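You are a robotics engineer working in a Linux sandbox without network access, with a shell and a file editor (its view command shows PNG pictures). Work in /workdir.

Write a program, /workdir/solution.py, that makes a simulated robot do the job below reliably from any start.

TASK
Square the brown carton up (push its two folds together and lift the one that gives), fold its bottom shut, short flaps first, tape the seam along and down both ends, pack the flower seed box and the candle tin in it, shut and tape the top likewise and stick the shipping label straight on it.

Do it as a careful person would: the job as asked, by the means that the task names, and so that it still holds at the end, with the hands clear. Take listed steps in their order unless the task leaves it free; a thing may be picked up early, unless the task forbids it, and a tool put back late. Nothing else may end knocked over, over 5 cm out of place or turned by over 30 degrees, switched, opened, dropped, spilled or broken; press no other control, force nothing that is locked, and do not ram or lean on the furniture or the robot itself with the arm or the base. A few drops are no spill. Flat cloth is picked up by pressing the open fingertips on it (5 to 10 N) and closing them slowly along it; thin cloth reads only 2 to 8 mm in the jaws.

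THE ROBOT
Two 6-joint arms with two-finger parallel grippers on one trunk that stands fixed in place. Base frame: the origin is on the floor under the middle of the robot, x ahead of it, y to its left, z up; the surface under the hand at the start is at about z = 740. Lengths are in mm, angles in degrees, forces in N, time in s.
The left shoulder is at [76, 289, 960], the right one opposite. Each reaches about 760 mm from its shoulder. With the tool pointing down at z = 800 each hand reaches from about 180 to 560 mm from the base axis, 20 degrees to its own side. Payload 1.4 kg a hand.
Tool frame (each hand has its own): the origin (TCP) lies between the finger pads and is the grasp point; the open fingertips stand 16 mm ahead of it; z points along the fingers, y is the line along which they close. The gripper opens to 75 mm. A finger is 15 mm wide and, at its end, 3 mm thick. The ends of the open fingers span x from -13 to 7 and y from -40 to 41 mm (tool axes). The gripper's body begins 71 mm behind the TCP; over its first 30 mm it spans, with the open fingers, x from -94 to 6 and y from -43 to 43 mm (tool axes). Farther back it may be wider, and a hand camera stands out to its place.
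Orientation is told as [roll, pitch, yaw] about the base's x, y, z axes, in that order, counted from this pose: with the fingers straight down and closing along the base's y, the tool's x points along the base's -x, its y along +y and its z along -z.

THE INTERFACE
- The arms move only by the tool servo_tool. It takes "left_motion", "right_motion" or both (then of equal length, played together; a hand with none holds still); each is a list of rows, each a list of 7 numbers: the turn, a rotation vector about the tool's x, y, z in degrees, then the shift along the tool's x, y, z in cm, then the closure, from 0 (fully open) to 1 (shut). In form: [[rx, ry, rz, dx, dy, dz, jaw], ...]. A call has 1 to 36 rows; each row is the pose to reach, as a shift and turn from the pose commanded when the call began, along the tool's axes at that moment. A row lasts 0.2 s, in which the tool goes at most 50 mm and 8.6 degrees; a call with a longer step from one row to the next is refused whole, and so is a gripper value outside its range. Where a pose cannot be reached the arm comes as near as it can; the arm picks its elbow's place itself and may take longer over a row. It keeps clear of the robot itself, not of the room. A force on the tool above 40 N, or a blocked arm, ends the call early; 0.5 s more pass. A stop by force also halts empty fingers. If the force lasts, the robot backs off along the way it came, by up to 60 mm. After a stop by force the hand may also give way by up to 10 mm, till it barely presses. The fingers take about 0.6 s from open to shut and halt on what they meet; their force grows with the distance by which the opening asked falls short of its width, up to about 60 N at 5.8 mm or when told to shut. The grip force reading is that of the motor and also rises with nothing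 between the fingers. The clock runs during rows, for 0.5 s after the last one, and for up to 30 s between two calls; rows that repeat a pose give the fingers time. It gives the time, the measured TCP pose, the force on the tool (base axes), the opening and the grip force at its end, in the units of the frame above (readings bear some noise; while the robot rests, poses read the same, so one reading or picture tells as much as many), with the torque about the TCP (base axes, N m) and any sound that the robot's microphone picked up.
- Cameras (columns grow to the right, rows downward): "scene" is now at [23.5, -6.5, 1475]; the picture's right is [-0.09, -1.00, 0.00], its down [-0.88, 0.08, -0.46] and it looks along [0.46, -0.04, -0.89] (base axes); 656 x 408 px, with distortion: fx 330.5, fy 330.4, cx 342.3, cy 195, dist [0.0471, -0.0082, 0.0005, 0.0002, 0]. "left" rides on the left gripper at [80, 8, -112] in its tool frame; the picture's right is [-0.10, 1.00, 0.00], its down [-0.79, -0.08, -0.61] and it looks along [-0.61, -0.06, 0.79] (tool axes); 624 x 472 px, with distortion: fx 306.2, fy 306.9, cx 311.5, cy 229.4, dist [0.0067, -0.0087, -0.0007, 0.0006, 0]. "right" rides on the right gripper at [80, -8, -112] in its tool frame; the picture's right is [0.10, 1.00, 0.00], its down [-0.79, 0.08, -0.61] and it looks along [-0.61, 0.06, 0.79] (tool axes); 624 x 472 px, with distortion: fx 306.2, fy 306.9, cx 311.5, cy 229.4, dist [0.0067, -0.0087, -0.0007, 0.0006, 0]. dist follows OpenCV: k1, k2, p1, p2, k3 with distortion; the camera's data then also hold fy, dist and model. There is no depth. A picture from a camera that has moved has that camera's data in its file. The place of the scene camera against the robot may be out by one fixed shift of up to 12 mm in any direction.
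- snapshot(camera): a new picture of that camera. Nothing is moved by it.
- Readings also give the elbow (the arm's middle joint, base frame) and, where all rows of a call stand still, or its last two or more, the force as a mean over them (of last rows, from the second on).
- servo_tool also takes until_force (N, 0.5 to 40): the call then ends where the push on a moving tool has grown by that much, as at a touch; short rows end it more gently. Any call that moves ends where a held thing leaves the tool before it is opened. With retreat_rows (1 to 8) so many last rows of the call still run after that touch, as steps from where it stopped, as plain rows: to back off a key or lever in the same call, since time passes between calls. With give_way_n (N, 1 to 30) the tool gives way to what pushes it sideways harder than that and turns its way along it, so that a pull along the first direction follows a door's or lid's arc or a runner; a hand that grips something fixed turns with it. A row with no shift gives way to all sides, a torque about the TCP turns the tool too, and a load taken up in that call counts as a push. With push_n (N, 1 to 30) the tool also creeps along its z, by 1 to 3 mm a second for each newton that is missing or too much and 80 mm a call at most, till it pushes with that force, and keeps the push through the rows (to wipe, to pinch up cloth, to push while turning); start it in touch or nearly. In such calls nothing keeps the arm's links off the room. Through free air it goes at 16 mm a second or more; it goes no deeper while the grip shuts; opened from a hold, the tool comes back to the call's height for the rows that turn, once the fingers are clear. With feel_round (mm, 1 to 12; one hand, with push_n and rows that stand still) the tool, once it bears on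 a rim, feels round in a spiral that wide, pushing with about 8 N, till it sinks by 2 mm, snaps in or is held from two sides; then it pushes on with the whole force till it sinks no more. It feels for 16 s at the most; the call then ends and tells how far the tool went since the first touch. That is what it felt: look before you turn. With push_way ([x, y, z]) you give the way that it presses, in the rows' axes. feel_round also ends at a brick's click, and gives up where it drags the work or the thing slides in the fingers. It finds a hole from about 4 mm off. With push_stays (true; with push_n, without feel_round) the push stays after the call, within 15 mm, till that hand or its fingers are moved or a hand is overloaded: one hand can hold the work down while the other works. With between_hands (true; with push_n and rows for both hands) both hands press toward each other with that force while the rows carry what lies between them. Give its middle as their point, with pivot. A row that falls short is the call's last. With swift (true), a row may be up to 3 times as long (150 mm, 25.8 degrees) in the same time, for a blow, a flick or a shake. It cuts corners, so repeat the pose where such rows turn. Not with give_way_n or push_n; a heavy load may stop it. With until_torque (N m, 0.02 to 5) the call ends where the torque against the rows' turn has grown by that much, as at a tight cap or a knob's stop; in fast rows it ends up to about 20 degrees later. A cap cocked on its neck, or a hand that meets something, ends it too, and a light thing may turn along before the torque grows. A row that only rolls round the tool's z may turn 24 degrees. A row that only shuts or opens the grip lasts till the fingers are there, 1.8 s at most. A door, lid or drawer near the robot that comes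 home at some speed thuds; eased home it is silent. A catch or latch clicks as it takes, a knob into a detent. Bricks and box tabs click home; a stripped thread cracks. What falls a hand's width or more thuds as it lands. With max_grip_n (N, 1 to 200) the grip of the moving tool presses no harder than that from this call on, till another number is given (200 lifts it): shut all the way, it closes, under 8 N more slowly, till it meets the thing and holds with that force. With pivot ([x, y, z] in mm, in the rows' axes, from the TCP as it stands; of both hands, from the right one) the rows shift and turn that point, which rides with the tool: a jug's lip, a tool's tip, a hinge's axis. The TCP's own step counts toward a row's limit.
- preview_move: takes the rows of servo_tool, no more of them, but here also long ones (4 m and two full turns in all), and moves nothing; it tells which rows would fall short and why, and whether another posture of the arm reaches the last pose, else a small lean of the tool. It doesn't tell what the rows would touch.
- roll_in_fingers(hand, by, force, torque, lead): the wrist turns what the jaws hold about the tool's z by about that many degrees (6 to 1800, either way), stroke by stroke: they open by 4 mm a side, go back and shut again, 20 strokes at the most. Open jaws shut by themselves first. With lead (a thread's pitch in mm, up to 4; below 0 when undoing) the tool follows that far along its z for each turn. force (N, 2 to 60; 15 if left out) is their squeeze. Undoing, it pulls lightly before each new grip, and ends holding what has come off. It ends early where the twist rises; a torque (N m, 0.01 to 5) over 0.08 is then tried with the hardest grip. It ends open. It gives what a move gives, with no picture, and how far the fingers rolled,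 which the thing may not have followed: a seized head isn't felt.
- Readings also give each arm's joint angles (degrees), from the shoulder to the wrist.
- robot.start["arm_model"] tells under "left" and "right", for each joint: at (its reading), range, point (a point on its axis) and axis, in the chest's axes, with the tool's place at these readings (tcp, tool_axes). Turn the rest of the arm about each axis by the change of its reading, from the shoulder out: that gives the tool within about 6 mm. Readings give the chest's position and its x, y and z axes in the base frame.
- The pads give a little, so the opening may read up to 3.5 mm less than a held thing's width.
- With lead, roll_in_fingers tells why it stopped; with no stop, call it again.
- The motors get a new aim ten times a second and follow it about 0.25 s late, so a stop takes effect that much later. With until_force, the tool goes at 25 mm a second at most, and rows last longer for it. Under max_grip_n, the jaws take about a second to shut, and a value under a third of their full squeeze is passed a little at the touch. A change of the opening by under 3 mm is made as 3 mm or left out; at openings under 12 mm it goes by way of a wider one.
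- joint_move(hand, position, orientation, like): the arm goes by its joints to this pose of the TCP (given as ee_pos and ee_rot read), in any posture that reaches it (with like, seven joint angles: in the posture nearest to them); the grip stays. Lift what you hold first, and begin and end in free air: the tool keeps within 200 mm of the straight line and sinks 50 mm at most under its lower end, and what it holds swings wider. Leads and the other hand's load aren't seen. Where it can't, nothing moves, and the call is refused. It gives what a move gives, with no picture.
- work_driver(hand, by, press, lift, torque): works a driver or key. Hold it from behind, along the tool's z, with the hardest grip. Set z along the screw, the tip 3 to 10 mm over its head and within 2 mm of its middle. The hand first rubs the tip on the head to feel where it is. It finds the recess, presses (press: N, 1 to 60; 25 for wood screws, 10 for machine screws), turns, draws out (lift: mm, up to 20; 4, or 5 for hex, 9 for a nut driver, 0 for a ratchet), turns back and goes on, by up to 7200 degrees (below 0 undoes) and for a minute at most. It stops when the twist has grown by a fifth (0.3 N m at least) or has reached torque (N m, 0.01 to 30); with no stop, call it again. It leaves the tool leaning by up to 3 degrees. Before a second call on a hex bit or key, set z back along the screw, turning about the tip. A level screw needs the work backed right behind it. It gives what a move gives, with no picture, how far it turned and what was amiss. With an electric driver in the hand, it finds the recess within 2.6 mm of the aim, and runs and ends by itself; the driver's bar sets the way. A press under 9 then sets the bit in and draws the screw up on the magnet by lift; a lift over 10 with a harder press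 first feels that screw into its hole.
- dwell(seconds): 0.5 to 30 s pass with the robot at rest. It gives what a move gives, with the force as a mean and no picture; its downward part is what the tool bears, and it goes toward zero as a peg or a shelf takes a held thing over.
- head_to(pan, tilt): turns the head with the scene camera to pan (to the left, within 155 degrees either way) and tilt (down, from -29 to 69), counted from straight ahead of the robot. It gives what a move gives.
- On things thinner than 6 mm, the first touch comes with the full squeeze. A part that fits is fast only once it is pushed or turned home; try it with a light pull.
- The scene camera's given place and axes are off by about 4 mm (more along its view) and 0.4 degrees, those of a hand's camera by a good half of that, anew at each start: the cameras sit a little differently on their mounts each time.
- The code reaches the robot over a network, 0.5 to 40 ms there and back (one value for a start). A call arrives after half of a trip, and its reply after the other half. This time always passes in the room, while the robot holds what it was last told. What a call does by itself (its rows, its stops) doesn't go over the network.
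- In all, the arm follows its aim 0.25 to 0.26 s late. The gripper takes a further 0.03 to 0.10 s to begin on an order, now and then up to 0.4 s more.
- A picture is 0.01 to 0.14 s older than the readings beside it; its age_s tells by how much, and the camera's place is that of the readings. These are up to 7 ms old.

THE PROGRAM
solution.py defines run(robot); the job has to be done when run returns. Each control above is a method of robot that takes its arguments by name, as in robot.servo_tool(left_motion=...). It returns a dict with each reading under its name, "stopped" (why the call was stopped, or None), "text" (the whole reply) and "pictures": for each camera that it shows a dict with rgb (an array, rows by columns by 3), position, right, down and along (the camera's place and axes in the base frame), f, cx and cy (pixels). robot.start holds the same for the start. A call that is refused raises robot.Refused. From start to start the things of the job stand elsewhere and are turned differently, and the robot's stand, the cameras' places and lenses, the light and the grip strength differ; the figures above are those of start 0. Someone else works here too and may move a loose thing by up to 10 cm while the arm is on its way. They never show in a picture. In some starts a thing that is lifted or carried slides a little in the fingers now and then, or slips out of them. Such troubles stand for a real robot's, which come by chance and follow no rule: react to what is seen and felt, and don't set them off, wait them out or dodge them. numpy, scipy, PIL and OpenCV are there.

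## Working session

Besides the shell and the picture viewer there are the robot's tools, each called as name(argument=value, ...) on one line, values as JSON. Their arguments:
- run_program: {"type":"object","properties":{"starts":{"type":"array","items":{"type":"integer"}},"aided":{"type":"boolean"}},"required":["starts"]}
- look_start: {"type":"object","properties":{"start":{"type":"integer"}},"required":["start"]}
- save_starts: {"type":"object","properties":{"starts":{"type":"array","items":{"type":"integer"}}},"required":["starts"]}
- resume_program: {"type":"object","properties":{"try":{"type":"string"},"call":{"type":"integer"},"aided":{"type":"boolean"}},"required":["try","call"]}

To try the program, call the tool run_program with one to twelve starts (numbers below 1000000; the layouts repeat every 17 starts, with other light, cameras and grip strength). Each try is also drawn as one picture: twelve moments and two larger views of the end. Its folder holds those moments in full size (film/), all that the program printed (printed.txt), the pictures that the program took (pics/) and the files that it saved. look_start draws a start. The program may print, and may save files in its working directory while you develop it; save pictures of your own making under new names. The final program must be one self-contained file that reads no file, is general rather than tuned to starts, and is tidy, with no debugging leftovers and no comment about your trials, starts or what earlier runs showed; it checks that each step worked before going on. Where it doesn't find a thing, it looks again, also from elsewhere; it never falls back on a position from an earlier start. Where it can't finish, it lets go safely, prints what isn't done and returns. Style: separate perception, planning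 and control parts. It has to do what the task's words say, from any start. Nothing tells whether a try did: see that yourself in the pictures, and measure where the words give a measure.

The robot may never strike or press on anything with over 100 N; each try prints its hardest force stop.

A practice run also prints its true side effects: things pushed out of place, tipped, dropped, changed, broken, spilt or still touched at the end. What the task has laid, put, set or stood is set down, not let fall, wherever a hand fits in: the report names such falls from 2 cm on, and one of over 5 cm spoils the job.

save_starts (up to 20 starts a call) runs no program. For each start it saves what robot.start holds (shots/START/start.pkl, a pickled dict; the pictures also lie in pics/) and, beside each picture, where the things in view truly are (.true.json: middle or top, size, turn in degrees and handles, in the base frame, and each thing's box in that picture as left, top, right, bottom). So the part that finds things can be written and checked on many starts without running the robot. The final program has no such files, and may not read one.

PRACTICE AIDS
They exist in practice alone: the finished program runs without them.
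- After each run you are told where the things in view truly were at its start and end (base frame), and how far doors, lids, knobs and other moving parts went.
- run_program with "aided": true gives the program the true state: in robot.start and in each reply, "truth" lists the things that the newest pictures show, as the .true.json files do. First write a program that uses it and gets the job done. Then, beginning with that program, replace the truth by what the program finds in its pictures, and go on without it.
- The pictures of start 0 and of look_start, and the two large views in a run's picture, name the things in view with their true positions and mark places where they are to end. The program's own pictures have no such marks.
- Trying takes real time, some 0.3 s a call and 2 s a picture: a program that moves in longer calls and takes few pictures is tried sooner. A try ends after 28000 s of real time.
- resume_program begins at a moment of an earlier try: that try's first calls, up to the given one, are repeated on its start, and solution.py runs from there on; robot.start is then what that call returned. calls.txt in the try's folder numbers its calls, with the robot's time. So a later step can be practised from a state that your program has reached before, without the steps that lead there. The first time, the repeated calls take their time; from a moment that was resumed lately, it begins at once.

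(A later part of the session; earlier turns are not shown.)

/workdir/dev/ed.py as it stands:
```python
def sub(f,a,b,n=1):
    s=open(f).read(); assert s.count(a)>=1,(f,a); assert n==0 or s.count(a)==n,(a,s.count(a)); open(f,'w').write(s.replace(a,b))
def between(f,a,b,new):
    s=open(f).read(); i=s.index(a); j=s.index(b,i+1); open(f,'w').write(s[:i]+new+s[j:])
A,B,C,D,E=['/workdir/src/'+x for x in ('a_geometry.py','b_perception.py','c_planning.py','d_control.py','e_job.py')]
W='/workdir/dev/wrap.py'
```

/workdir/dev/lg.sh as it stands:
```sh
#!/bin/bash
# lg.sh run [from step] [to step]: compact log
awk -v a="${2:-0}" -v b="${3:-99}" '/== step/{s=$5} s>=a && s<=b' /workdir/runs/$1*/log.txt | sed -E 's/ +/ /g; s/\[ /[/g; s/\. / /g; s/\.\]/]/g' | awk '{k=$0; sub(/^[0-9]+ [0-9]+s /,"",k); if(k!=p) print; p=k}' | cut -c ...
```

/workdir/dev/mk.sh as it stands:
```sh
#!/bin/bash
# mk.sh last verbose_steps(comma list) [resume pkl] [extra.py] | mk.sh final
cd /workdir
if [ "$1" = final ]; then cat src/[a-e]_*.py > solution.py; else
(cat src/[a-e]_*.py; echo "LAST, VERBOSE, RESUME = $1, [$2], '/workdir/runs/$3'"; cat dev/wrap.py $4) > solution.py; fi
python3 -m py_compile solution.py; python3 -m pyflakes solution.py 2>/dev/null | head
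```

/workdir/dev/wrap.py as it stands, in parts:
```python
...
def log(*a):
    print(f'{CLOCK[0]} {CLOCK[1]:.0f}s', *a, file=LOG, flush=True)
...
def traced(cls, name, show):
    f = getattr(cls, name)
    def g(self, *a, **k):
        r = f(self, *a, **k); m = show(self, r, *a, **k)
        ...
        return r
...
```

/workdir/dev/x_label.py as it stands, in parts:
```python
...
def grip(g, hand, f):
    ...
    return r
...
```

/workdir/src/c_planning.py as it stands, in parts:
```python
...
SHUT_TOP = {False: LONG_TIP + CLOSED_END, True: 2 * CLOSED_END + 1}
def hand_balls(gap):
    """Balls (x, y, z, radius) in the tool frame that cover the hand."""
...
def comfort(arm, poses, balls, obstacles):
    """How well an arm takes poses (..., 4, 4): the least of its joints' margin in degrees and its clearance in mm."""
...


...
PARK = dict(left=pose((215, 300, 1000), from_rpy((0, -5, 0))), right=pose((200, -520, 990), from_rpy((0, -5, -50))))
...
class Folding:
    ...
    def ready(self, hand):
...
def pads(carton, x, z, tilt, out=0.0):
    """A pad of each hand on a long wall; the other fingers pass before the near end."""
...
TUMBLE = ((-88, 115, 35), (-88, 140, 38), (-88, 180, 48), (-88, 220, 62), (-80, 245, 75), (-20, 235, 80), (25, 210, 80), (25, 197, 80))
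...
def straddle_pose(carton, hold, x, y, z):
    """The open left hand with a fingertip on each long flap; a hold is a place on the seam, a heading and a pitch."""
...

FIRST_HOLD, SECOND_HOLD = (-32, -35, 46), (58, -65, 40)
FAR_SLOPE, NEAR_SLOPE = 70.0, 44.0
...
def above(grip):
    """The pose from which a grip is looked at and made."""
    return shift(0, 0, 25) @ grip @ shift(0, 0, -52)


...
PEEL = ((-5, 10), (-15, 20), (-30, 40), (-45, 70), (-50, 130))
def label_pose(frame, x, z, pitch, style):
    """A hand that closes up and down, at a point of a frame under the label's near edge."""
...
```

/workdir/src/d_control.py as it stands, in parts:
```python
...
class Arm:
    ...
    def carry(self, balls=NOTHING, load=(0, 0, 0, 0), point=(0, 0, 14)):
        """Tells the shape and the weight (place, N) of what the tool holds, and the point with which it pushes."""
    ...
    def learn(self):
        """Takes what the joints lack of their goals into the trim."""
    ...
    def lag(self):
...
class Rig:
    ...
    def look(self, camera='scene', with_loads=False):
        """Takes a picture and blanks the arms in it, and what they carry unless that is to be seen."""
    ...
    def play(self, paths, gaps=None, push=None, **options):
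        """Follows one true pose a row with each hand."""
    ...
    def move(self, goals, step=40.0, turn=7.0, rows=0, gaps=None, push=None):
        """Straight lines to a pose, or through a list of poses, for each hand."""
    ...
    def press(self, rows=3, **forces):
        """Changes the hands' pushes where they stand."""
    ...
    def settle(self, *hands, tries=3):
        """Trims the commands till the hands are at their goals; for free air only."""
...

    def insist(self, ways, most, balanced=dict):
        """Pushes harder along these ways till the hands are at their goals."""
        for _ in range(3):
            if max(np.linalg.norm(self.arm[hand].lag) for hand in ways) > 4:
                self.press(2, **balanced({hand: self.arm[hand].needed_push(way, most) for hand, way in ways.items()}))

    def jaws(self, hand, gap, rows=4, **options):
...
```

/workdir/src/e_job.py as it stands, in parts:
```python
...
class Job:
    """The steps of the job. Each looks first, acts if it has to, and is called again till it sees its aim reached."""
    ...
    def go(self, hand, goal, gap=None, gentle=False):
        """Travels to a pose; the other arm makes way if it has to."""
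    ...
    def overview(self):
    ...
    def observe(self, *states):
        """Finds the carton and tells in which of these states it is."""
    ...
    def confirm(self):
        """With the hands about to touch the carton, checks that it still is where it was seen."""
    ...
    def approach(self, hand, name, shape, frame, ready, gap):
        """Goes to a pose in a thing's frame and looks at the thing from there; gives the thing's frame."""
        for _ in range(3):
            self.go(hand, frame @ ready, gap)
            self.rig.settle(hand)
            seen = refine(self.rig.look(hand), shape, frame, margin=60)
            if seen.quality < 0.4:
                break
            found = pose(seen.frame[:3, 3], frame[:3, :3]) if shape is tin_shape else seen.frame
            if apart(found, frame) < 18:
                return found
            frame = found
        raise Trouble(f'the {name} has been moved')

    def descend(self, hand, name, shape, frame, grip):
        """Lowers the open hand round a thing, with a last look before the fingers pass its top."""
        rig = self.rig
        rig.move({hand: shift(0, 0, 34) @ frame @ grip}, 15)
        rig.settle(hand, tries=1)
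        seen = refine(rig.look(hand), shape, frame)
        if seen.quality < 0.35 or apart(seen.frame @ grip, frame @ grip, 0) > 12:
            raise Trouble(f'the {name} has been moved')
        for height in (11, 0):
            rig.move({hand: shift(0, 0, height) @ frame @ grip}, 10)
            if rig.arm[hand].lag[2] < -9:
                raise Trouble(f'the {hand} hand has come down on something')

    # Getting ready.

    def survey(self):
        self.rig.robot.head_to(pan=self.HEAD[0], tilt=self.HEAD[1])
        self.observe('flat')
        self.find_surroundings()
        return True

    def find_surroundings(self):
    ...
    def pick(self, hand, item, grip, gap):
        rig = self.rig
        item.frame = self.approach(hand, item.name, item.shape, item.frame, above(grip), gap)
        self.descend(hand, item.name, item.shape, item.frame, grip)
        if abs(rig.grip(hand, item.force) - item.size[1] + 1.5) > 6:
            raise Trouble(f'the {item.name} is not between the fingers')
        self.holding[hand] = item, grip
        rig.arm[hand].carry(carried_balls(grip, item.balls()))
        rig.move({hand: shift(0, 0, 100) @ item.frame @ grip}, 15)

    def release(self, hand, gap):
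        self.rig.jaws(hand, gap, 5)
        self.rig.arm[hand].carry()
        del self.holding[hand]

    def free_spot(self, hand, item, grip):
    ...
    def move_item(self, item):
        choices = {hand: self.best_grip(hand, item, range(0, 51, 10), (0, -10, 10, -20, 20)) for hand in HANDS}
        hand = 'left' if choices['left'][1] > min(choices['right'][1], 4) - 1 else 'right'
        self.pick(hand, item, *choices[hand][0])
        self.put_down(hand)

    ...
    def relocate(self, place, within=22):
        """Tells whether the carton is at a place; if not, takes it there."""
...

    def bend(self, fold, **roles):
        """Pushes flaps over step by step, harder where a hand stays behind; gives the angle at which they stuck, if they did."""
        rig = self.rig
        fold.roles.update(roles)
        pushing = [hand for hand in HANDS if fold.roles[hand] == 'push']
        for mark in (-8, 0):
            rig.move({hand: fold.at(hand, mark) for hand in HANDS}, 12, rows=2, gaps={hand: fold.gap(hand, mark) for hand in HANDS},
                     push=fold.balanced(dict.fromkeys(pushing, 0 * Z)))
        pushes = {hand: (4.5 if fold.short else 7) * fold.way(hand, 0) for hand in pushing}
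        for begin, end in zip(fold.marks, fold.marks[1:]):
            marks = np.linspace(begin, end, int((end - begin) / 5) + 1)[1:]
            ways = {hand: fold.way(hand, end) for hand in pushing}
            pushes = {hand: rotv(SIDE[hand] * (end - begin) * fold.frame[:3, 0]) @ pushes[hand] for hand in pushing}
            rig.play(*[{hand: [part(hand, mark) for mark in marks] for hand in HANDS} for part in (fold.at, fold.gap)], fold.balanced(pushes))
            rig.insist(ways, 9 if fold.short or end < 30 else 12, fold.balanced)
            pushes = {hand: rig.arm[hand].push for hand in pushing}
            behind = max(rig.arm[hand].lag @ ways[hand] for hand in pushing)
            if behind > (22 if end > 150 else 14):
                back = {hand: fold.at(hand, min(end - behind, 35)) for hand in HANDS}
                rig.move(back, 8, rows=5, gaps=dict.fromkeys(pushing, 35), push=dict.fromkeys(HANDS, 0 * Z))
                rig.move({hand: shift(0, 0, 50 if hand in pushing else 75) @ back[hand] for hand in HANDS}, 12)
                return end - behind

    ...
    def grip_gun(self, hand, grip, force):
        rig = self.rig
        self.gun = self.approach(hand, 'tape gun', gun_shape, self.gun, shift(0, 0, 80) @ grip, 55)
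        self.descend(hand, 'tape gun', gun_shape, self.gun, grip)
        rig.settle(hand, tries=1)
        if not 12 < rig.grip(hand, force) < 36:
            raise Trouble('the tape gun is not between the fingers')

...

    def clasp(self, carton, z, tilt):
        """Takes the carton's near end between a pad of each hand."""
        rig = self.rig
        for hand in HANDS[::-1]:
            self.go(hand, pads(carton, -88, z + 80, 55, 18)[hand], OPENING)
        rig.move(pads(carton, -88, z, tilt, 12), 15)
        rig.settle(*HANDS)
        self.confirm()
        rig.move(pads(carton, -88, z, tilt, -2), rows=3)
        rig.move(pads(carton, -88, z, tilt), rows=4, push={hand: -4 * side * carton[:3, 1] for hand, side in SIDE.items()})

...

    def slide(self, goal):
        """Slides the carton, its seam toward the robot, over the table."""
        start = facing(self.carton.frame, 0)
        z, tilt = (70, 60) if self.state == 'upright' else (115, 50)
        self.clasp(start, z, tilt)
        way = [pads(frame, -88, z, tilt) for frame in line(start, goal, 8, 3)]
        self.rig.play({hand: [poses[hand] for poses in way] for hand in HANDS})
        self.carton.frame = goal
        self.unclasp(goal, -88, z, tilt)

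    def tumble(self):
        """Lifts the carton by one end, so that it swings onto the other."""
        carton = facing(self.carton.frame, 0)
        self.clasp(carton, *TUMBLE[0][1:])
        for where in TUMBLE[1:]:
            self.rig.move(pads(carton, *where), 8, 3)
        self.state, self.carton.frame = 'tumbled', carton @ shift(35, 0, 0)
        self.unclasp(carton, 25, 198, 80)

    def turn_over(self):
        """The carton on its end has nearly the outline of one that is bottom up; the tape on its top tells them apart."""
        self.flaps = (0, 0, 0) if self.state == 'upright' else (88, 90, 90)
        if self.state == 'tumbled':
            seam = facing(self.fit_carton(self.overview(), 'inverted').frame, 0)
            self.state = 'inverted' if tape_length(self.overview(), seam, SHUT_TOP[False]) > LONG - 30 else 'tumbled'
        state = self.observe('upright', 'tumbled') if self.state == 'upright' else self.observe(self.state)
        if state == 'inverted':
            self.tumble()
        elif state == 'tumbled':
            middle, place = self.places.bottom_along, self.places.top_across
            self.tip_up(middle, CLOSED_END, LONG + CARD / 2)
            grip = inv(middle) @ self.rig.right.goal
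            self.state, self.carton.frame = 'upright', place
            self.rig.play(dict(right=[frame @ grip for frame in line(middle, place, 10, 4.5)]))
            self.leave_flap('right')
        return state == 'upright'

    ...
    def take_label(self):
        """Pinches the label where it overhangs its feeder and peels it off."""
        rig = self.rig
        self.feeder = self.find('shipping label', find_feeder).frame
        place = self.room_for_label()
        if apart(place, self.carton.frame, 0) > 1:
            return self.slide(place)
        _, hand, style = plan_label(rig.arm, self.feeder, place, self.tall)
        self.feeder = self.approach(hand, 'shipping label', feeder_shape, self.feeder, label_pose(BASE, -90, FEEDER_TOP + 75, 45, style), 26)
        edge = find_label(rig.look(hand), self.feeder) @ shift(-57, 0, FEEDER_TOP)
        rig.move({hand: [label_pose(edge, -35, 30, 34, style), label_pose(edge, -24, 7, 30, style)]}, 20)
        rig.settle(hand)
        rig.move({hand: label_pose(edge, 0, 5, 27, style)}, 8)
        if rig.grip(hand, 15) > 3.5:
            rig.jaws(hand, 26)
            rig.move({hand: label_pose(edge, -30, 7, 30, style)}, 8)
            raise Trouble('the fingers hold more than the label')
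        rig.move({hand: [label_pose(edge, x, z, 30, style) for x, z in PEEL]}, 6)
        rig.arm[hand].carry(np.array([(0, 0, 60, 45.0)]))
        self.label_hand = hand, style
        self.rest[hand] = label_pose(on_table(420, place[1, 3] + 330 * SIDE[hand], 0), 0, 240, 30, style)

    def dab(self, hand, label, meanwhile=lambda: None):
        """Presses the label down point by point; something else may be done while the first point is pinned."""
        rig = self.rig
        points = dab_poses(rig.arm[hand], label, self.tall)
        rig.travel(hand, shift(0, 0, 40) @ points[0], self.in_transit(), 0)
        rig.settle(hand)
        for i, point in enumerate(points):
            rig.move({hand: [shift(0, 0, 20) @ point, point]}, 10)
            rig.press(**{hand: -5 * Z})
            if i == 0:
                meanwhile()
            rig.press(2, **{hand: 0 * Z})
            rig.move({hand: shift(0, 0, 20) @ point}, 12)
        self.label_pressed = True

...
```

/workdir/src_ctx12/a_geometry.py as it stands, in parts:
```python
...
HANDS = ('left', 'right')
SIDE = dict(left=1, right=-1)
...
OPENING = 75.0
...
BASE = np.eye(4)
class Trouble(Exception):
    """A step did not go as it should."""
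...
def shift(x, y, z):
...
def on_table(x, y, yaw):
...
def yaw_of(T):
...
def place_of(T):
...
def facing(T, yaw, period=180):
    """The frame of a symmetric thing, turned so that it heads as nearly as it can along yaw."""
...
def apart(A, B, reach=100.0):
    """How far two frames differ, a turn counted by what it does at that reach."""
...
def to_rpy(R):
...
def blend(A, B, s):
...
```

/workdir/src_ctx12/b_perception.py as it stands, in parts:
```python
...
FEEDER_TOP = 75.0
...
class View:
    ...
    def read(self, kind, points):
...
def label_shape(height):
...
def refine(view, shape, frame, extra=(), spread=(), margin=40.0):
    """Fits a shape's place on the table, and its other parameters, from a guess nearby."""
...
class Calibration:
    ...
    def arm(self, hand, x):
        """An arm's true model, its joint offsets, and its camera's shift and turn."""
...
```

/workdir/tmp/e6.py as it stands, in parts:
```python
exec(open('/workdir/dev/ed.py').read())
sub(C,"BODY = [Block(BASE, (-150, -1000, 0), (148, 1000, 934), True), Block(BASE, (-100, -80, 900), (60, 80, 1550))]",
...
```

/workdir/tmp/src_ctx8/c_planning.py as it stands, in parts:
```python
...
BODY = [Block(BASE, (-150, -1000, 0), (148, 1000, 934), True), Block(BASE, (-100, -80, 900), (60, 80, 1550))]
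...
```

View /workdir/tmp/a.png

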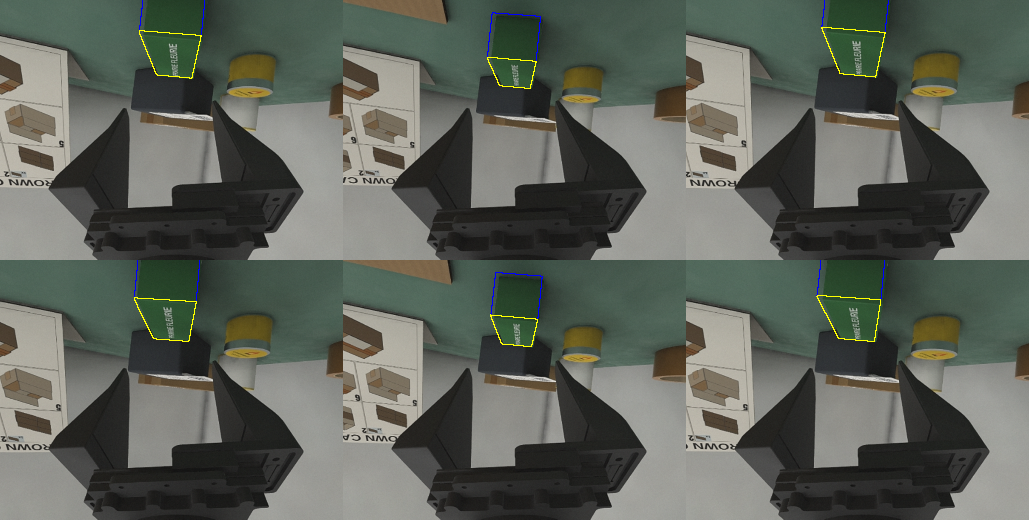

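```bash
cd /workdir && cat > tmp/e.py <<'EOF'
exec(open('/workdir/dev/ed.py').read())
sub(C,'''    """The pose from which a grip is looked at and made."""
    return shift(0, 0, 25) @ grip @ shift(0, 0, -52)''','''    """The pose from which a grip is made; the hand's camera sees the whole thing from there."""
    return grip @ shift(0, 0, -78 / math.sqrt(-grip[2, 2]))''')
between(E,'    def descend(self','    # Getting ready.','''    def reach_for(self, hand, name, shape, frame, ready, grip, gap):
        """Lowers the open hand round a thing, with a last look before the fingers pass its top; gives the thing's frame."""
        rig, frame = self.rig, self.approach(hand, name, shape, frame, ready, gap)
        way = [frame @ blend(grip, ready, height / (ready[2, 3] - grip[2, 3])) for height in (34, 11, 0)]
        rig.move({hand: way[0]}, 15)
        rig.settle(hand, tries=1)
        seen = refine(rig.look(hand), shape, frame)
        if seen.quality < 0.35 or apart(seen.frame @ grip, frame @ grip, 0) > 12:
            raise Trouble(f'the {name} has been moved')
        for goal in way[1:]:
            rig.move({hand: goal}, 10)
            if rig.arm[hand].lag[2] < -9:
                raise Trouble(f'the {hand} hand has come down on something')
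        return frame

''')
sub(E,'''        item.frame = self.approach(hand, item.name, item.shape, item.frame, above(grip), gap)
        self.descend(hand, item.name, item.shape, item.frame, grip)
''','''        item.frame = self.reach_for(hand, item.name, item.shape, item.frame, above(grip), grip, gap)
''')
sub(E,'''        self.gun = self.approach(hand, 'tape gun', gun_shape, self.gun, shift(0, 0, 80) @ grip, 55)
        self.descend(hand, 'tape gun', gun_shape, self.gun, grip)
''','''        self.gun = self.reach_for(hand, 'tape gun', gun_shape, self.gun, shift(0, 0, 80) @ grip, grip, 55)
''')
sub(E,'''            if seen.quality < 0.4:
                break
            found''','''            if seen.quality < 0.4 or apart(seen.frame, frame, 0) > 35:
                break
            found''')
sub(E,"min(choices['right'][1], 4) - 1","min(choices['right'][1], 11) - 1")
between(E,'    def clasp(self','    def turn_over(self','''    def tumble(self):
        """Lifts the carton's near end between a pad of each hand, so that it swings onto the far one."""
        rig, carton = self.rig, facing(self.carton.frame, 0)
        for hand in HANDS[::-1]:
            self.go(hand, pads(carton, -88, 195, 55, 18)[hand], OPENING)
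        rig.move(pads(carton, *TUMBLE[0], 12), 15)
        rig.settle(*HANDS)
        self.confirm()
        rig.move(pads(carton, *TUMBLE[0], -2), rows=3)
        rig.move(pads(carton, *TUMBLE[0]), rows=4, push={hand: -4 * side * carton[:3, 1] for hand, side in SIDE.items()})
        for where in TUMBLE[1:]:
            rig.move(pads(carton, *where), 8, 3)
        self.state, self.carton.frame = 'tumbled', carton @ shift(35, 0, 0)
        rig.move(pads(carton, 25, 198, 80, 3), rows=4, push=dict(left=0 * Z, right=0 * Z))
        rig.move(pads(carton, 25, 205, 80, 15), 10)
        rig.move(pads(carton, 15, 260, 70, 30), 20)

''')
sub(E,'''    def bend(self, fold''','''    def slide(self, goal):
        """Presses on the folded long flaps and slides the carton over the table."""
        rig, start = self.rig, facing(self.carton.frame, yaw_of(goal))
        hand, hold = plan_slide(rig.arm, start, goal, SHUT_TOP[self.state == 'upright'], [*self.tall, *BODY])
        self.go(hand, shift(0, 0, 75) @ start @ hold, OPENING)
        rig.settle(hand)
        self.confirm()
        rig.move({hand: start @ hold}, 8, push={hand: -10 * Z})
        rig.press(**{hand: 3.5 * (goal[:3, 3] - start[:3, 3]) / max(apart(goal, start, 0), 30) - 10 * Z})
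        rig.move({hand: goal @ hold}, 8, 3)
        rig.move({hand: shift(0, 0, 6) @ goal @ hold}, rows=4, push={hand: 0 * Z})
        self.carton.frame = goal
        rig.move({hand: shift(0, 0, 75) @ goal @ hold}, 15)

    def bend(self, fold''')
sub(C,'''FIRST_HOLD, SECOND_HOLD =''','''def plan_slide(arms, start, goal, top, obstacles):
    """The hand that best slides the carton from one frame to another, and its pose on the carton's top."""
    plans = []
    for hand, heading, pitch in product(HANDS, (20, 35), (65, 56, 47)):
        hold = straddle_pose(BASE, (0, -SIDE[hand] * heading, pitch), 0, 0, top + 2)
        poses = np.array([shift(0, 0, z) @ frame @ hold for frame in (start, goal) for z in (0, 75)])
        plans.append((min(comfort(arms[hand], poses, hand_balls(OPENING), obstacles).min(), 20) + 0.1 * (pitch - heading), hand, hold))
    return max(plans, key=lambda plan: plan[0])[1:]


FIRST_HOLD, SECOND_HOLD =''')
between(E,"        rig.move({hand: [label_pose(edge, -35, 30, 34, style)","    def dab(self",'''        rig.move({hand: [label_pose(edge, -42, 30, 34, style), label_pose(edge, -40, 6, 28, style)]}, 20)
        rig.creep(hand, [label_pose(edge, x, 5, 27, style) for x in (-32, -24, -16, -9, 0)])
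        if abs(rig.arm[hand].lag[2]) > 7 or rig.grip(hand, 15) > 3.5:
            rig.jaws(hand, 26)
            rig.move({hand: label_pose(edge, -30, 7, 30, style)}, 8)
            raise Trouble('the fingers have missed the label')
        rig.move({hand: [label_pose(edge, x, z, 30, style) for x, z in PEEL]}, 6)
        rig.arm[hand].carry(np.array([(0, 0, 60, 45.0)]))
        self.label_hand, self.label_pressed = (hand, style), False
        self.rest[hand] = label_pose(on_table(420, place[1, 3] + 330 * SIDE[hand], 0), 0, 240, 30, style)
        stayed = refine(self.overview(), label_shape(FEEDER_TOP), self.feeder)
        if stayed.quality > 0.7 and apart(stayed.frame, self.feeder) < 40:
            self.label_gone(hand)
            raise Trouble('the label has not come off its feeder')

    def label_gone(self, hand):
        self.rig.arm[hand].carry()
        self.rest, self.label_hand = dict(PARK), None

''')
sub(E,'''        rig.arm[hand].carry()
        self.rest, self.label_hand = dict(PARK), None
        self.dab(''','''        self.label_gone(hand)
        self.dab(''')
sub(D,'''    def insist(self''','''    def creep(self, hand, path):
        """Follows a way in free air and trims the commands as it goes, so that the joints' friction does not turn round."""
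        for goal in path[:-1]:
            self.play({hand: [goal] * 2})
            self.arm[hand].learn()
        self.play({hand: [path[-1]] * 2})

    def insist(self''')
EOF
python3 tmp/e.py; cat > dev/x_slide.py <<'EOF'
def attempt(self, step):
    for d in ((-30, 70, 15), (0, 0, 0), (10, -60, -10), (0, 0, 0), (0, 0, 0)):
        self.observe(self.state); goal = on_table(*(place_of(self.places.top_along if self.state == 'upright' else self.places.bottom_along) + d))
        log('GOAL', place_of(goal), self.relocate(goal))
    return True
Job.attempt = attempt
traced(Job, 'go', lambda j, r, hand, goal, *a, **k: (hand, to_rpy(goal[:3, :3])))
EOF
dev/mk.sh 11 "" 089_start55/state10.pkl dev/x_slide.py; tail -2 runs/089_start55/calls.txt
```

```text
447 489.7 s servo_tool
448 489.7 s snapshot
```

resume_program(try="089_start55", call=448, aided=true)

```text
start 55: the program ran to its end; ended at 577 s after 73 calls; force stops 0; side effects: none; picture: runs/091_start55/film.png
truly, at the start (base frame, mm): brown carton middle [399.0, -160.0, 742.0], turned -95.0 degrees; flower seed box middle [315.0, 69.0, 760.0], turned 167.0 degrees; brown carton inside top [355.0, -156.0, 818.0], turned -95.0 degrees; candle tin middle [388.0, 216.0, 761.0], turned 12.0 degrees; shipping label middle [567.0, 91.0, 815.0], turned -122.0 degrees; brown carton left bottom flap middle [318.0, -117.0, 748.0], turned to 0.0 degrees (shut 90.0, open 0.0); brown carton front bottom flap middle [311.0, -152.0, 742.0], turned to 0.0 degrees (shut 90.0, open 0.0); brown carton left wall middle [402.0, -125.0, 748.0], turned to 2.0 degrees (shut 90.0, open 0.0); brown carton back bottom flap middle [297.0, -301.0, 751.0], turned to 0.0 degrees (shut 90.0, open 0.0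); brown carton back wall middle [385.0, -310.0, 751.0], turned to 178.0 degrees (shut 90.0, open 0.0); brown carton left top flap middle [487.0, -133.0, 748.0], turned to 0.0 degrees (shut 90.0, open 0.0); brown carton front top flap middle [488.0, -169.0, 742.0], turned to 0.0 degrees (shut 90.0, open 0.0); spare tape roll middle [385.0, 355.0, 764.0], turned -90.0 degrees; label feeder middle [589.0, 77.0, 777.0], turned -122.0 degrees; brown carton back top flap middle [473.0, -318.0, 751.0], turned to 0.0 degrees (shut 90.0, open 0.0); spare printer roll middle [605.0, 325.0, 780.0], turned -90.0 degrees
truly, at the end (base frame, mm): brown carton middle [448.0, -52.0, 866.0], turned 180.0 degrees; flower seed box middle [287.0, 178.0, 760.0], turned -179.0 degrees; brown carton inside top [447.0, -129.0, 911.0], turned 180.0 degrees; candle tin middle [388.0, 216.0, 761.0], turned 12.0 degrees; shipping label middle [567.0, 91.0, 815.0], turned -122.0 degrees; spare tape roll middle [385.0, 355.0, 764.0], turned -90.0 degrees; green tape gun middle [468.0, -521.0, 769.0], turned 5.0 degrees; brown carton back wall middle [440.0, -206.0, 866.0], turned to 92.6 degrees (shut 90.0, open 0.0); spare tape roll middle [465.0, -755.0, 764.0], turned -90.0 degrees; brown carton back bottom flap middle [440.0, -175.0, 940.0], turned to 53.2 degrees (shut 90.0, open 0.0); brown carton right wall middle [332.0, -128.0, 866.0], turned to 87.4 degrees (shut 90.0, open 0.0); brown carton right bottom flap middle [370.0, -130.0, 914.0], turned to 89.2 degrees (shut 90.0, open 0.0); spare printer roll middle [605.0, 325.0, 780.0], turned -90.0 degrees
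truly, parts that move: brown carton left bottom flap turns from 90 (shut) to 0 (open) degrees: 0 at the start, 0 to 144.3 on the way, 89.4 at the end; brown carton front bottom flap turns from 90 (shut) to 0 (open) degrees: 0 at the start, -0.5 to 90.3 on the way, 53.2 at the end; brown carton left wall turns from 90 (shut) to 0 (open) degrees: 2 at the start, 2 to 89.3 on the way, 87.4 at the end; brown carton back bottom flap turns from 90 (shut) to 0 (open) degrees: 0 at the start, 0 to 90.3 on the way, 53.2 at the end; brown carton back wall turns from 90 (shut) to 0 (open) degrees: 178 at the start, 90.7 to 178 on the way, 92.6 at the end; brown carton left top flap turns from 90 (shut) to 0 (open) degrees: 0 at the start, 0 to 1.2 on the way, 1.2 at the end; brown carton front top flap turns from 90 (shut) to 0 (open) degrees: 0 at the start, -1.8 to 11.4 on the way, 1.5 at the end; brown carton back top flap turns from 90 (shut) to 0 (open) degrees: 0 at the start, -1.9 to 18.6 on the way, 5.4 at the end
[10:395] end [468, 577.0]
```

```bash
cd /workdir && dev/lg.sh 091_start55 10 10 | grep -v refit | head -40
```

```text
395 490s == step 10 tape the bottom
396 490s pic BB=52 FB=49 RB=89 w=87 c[436, -54, 866] y-179 t90
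396 490s find carton [432.7 -131.8 0.7] [88 84 54 53] q0.91
398 495s go right [0 -25 20.7]
401 496s pic BB=52 FB=49 LB=89 RB=89 w=87 c[436, -54, 866] y-179 t90
411 505s GOAL [400 -60 15] False
414 512s pic FB=52 LB=89 RB=89 w=87 c[394, 19, 866] y-165 t90
414 512s find carton [408 -57.2 15.2] [88 83 53 53] q0.93
416 519s go right [-0 -25 35.2]
417 519s pic BB=53 FB=52 LB=89 RB=89 w=87 c[394, 19, 866] y-165 t90
427 528s GOAL [430 -130 0] False
430 534s pic BB=53 FB=53 RB=89 w=87 c[446, -47, 866] y-179 t90
430 534s find carton [443.6 -125.2 1.3] [88 82 57 54] q0.91
432 540s go right [0 -25 21.3]
435 541s pic BB=53 BT=7 FB=53 LB=89 RB=89 w=87 c[446, -47, 866] y-179 t90
445 550s GOAL [440 -190 -10] False
448 555s pic BB=53 BT=8 RB=90 w=87 c[466, -112, 866] y173 t90
448 555s find carton [452.5 -189 -6.9] [88 81 54 54] q0.88
450 561s go right [0 -25 13.1]
455 562s pic BB=53 BT=8 FB=53 LB=89 RB=90 w=87 c[466, -112, 866] y173 t90
465 571s GOAL [430 -130 0] False
468 577s pic BB=53 RB=89 w=87 c[448, -52, 866] y180 t90
468 577s find carton [443.2 -130.6 -0.5] [88 84 57 57] q0.93
468 577s GOAL [430 -130 0] True
468 577s !! end [468, 577.0]
```

```bash
cd /workdir && cat > tmp/e.py <<'EOF'
exec(open('/workdir/dev/ed.py').read())
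sub(E,'''        rig.move({hand: start @ hold}, 8, push={hand: -10 * Z})
        rig.press(**{hand: 3.5 * (goal[:3, 3] - start[:3, 3]) / max(apart(goal, start, 0), 30) - 10 * Z})
''','''        down = np.interp(min(self.leans), (58, 75), (0, -9)) * Z
        rig.move({hand: start @ hold}, 8, push={hand: down})
        rig.press(**{hand: down + 3 * (goal[:3, 3] - start[:3, 3]) / max(apart(goal, start, 0), 30)})
''')
sub(E,'"""Presses on the folded long flaps and slides the carton over the table."""','"""Slides the carton by its folded long flaps; untaped, they press on the fingers by their own spring."""')
EOF
python3 tmp/e.py; dev/mk.sh 17 "16" 087_start48/state16.pkl
```

```text
(no output)
```

resume_program(try="087_start48", call=1161, aided=true)

```text
start 48: the program ran to its end; ended at 1298 s after 114 calls; force stops 0; side effects: none; picture: runs/092_start48/film.png
truly, at the start (base frame, mm): flower seed box middle [502.0, 65.0, 760.0], turned -51.0 degrees; brown carton inside top [506.0, -318.0, 818.0], turned -115.0 degrees; candle tin middle [425.0, -84.0, 761.0], turned -43.0 degrees; shipping label middle [657.0, 19.0, 815.0], turned -95.0 degrees; brown carton front bottom flap middle [466.0, -300.0, 742.0], turned to 0.0 degrees (shut 90.0, open 0.0); brown carton left bottom flap middle [484.0, -270.0, 748.0], turned to 0.0 degrees (shut 90.0, open 0.0); brown carton back bottom flap middle [404.0, -436.0, 751.0], turned to 0.0 degrees (shut 90.0, open 0.0); brown carton right bottom flap middle [393.0, -470.0, 744.0], turned to -0.0 degrees (shut 90.0, open 0.0); brown carton left wall middle [561.0, -305.0, 748.0], turned to 2.0 degrees (shut 90.0, open 0.0); brown carton back wall middle [484.0, -473.0, 751.0], turned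 to 178.0 degrees (shut 90.0, open 0.0); spare tape roll middle [485.0, 255.0, 764.0], turned -90.0 degrees; brown carton left top flap middle [639.0, -340.0, 748.0], turned to 0.0 degrees (shut 90.0, open 0.0); brown carton front top flap middle [628.0, -374.0, 742.0], turned to 0.0 degrees (shut 90.0, open 0.0); brown carton back top flap middle [565.0, -510.0, 751.0], turned to 0.0 degrees (shut 90.0, open 0.0)
truly, at the end (base frame, mm): shipping label middle [446.0, -134.0, 845.0], turned -76.0 degrees; spare tape roll middle [485.0, 255.0, 764.0], turned -90.0 degrees; brown carton back wall middle [412.0, -35.0, 792.0], turned to 92.1 degrees (shut 90.0, open 0.0)
truly, parts that move: brown carton front bottom flap turns from 90 (shut) to 0 (open) degrees: 0 at the start, 0 to 0 on the way, 0 at the end; brown carton left bottom flap turns from 90 (shut) to 0 (open) degrees: 0 at the start, 0 to 0 on the way, 0 at the end; brown carton back bottom flap turns from 90 (shut) to 0 (open) degrees: 0 at the start, 0 to 90 on the way, 90 at the end; brown carton right bottom flap turns from 90 (shut) to 0 (open) degrees: -0 at the start, -0 to -0 on the way, -0 at the end; brown carton left wall turns from 90 (shut) to 0 (open) degrees: 2 at the start, 2 to 87.9 on the way, 87.9 at the end; brown carton back wall turns from 90 (shut) to 0 (open) degrees: 178 at the start, 92.1 to 178 on the way, 92.1 at the end; brown carton left top flap turns from 90 (shut) to 0 (open) degrees: 0 at the start, 0 to 90 on the way, 90 at the end; brown carton front top flap turns from 90 (shut) to 0 (open) degrees: 0 at the start, 0 to 90.3 on the way, 90.3 at the end
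[16:1161] end [1275, 1297.6]
```

```bash
cd /workdir && dev/lg.sh 092_start48 16 16 | grep -v "pic " | head -24
```

```text
1161 1193s == step 16 stick the label on
1162 1193s find carton [427.1 -111.9 13.6] [93 88 90 86] q0.95
1162 1193s find shipping label [657.2 17.3 -4.4] [] q0.93 true [657 19 -95]
1164 1202s play R 579,28,885 lag -1,-4,-5 F -3,-2,0 |
1166 1202s play R 578,24,882 lag -1,-1,-2 F 0,0,1 |
1168 1203s play R 577,22,878 lag 0,2,2 F -2,-1,0 |
1170 1204s play R 576,23,879 lag 1,0,1 F -3,-2,0 |
1172 1205s refit q0.85 d8
1172 1205s approach right shipping label [661.8 23.6 -4.8]
1174 1206s label [654.8 21.3 -4.9] z 4.9
1176 1208s play R 570,30,815 lag 1,-2,4 F -1,0,1 |
1178 1209s play R 577,29,814 lag 2,-1,5 F -2,-2,1 |
1180 1210s play R 588,27,819 lag -1,0,-1 F -1,-1,0 |
1182 1211s play R 596,27,820 lag -1,0,-1 F -1,-1,2 |
1184 1212s play R 601,27,819 lag 1,-1,-1 F -2,-1,0 |
1186 1213s play R 611,25,818 lag 0,0,0 F 0,-1,0 |
1188 1216s grip right 0.5
1190 1222s play R 560,30,937 lag 0,-1,6 F 0,-1,-2 |
1192 1228s play R 434,-443,971 lag -2,2,2 F 2,-1,0 |
1193 1228s find carton [426.1 -112.3 13.6] [93 89 76 84] q0.96
1195 1235s play R 397,-146,929 lag 0,1,4 F 1,0,0 |
1197 1236s play R 396,-145,934 lag 0,0,0 F 1,1,0 |
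1200 1239s play R 399,-143,861 lag -2,-2,-5 F -1,0,3 |
1202 1243s play L 468,-130,887 lag -2,1,0 F -2,2,-2 |
```

```bash
cd /workdir && df -h . | tail -1; rm -rf runs/08[3-6]*/pics; dev/mk.sh 17 ""
```

```text
/dev/vda        252G  2.7G   79G   4% /
```

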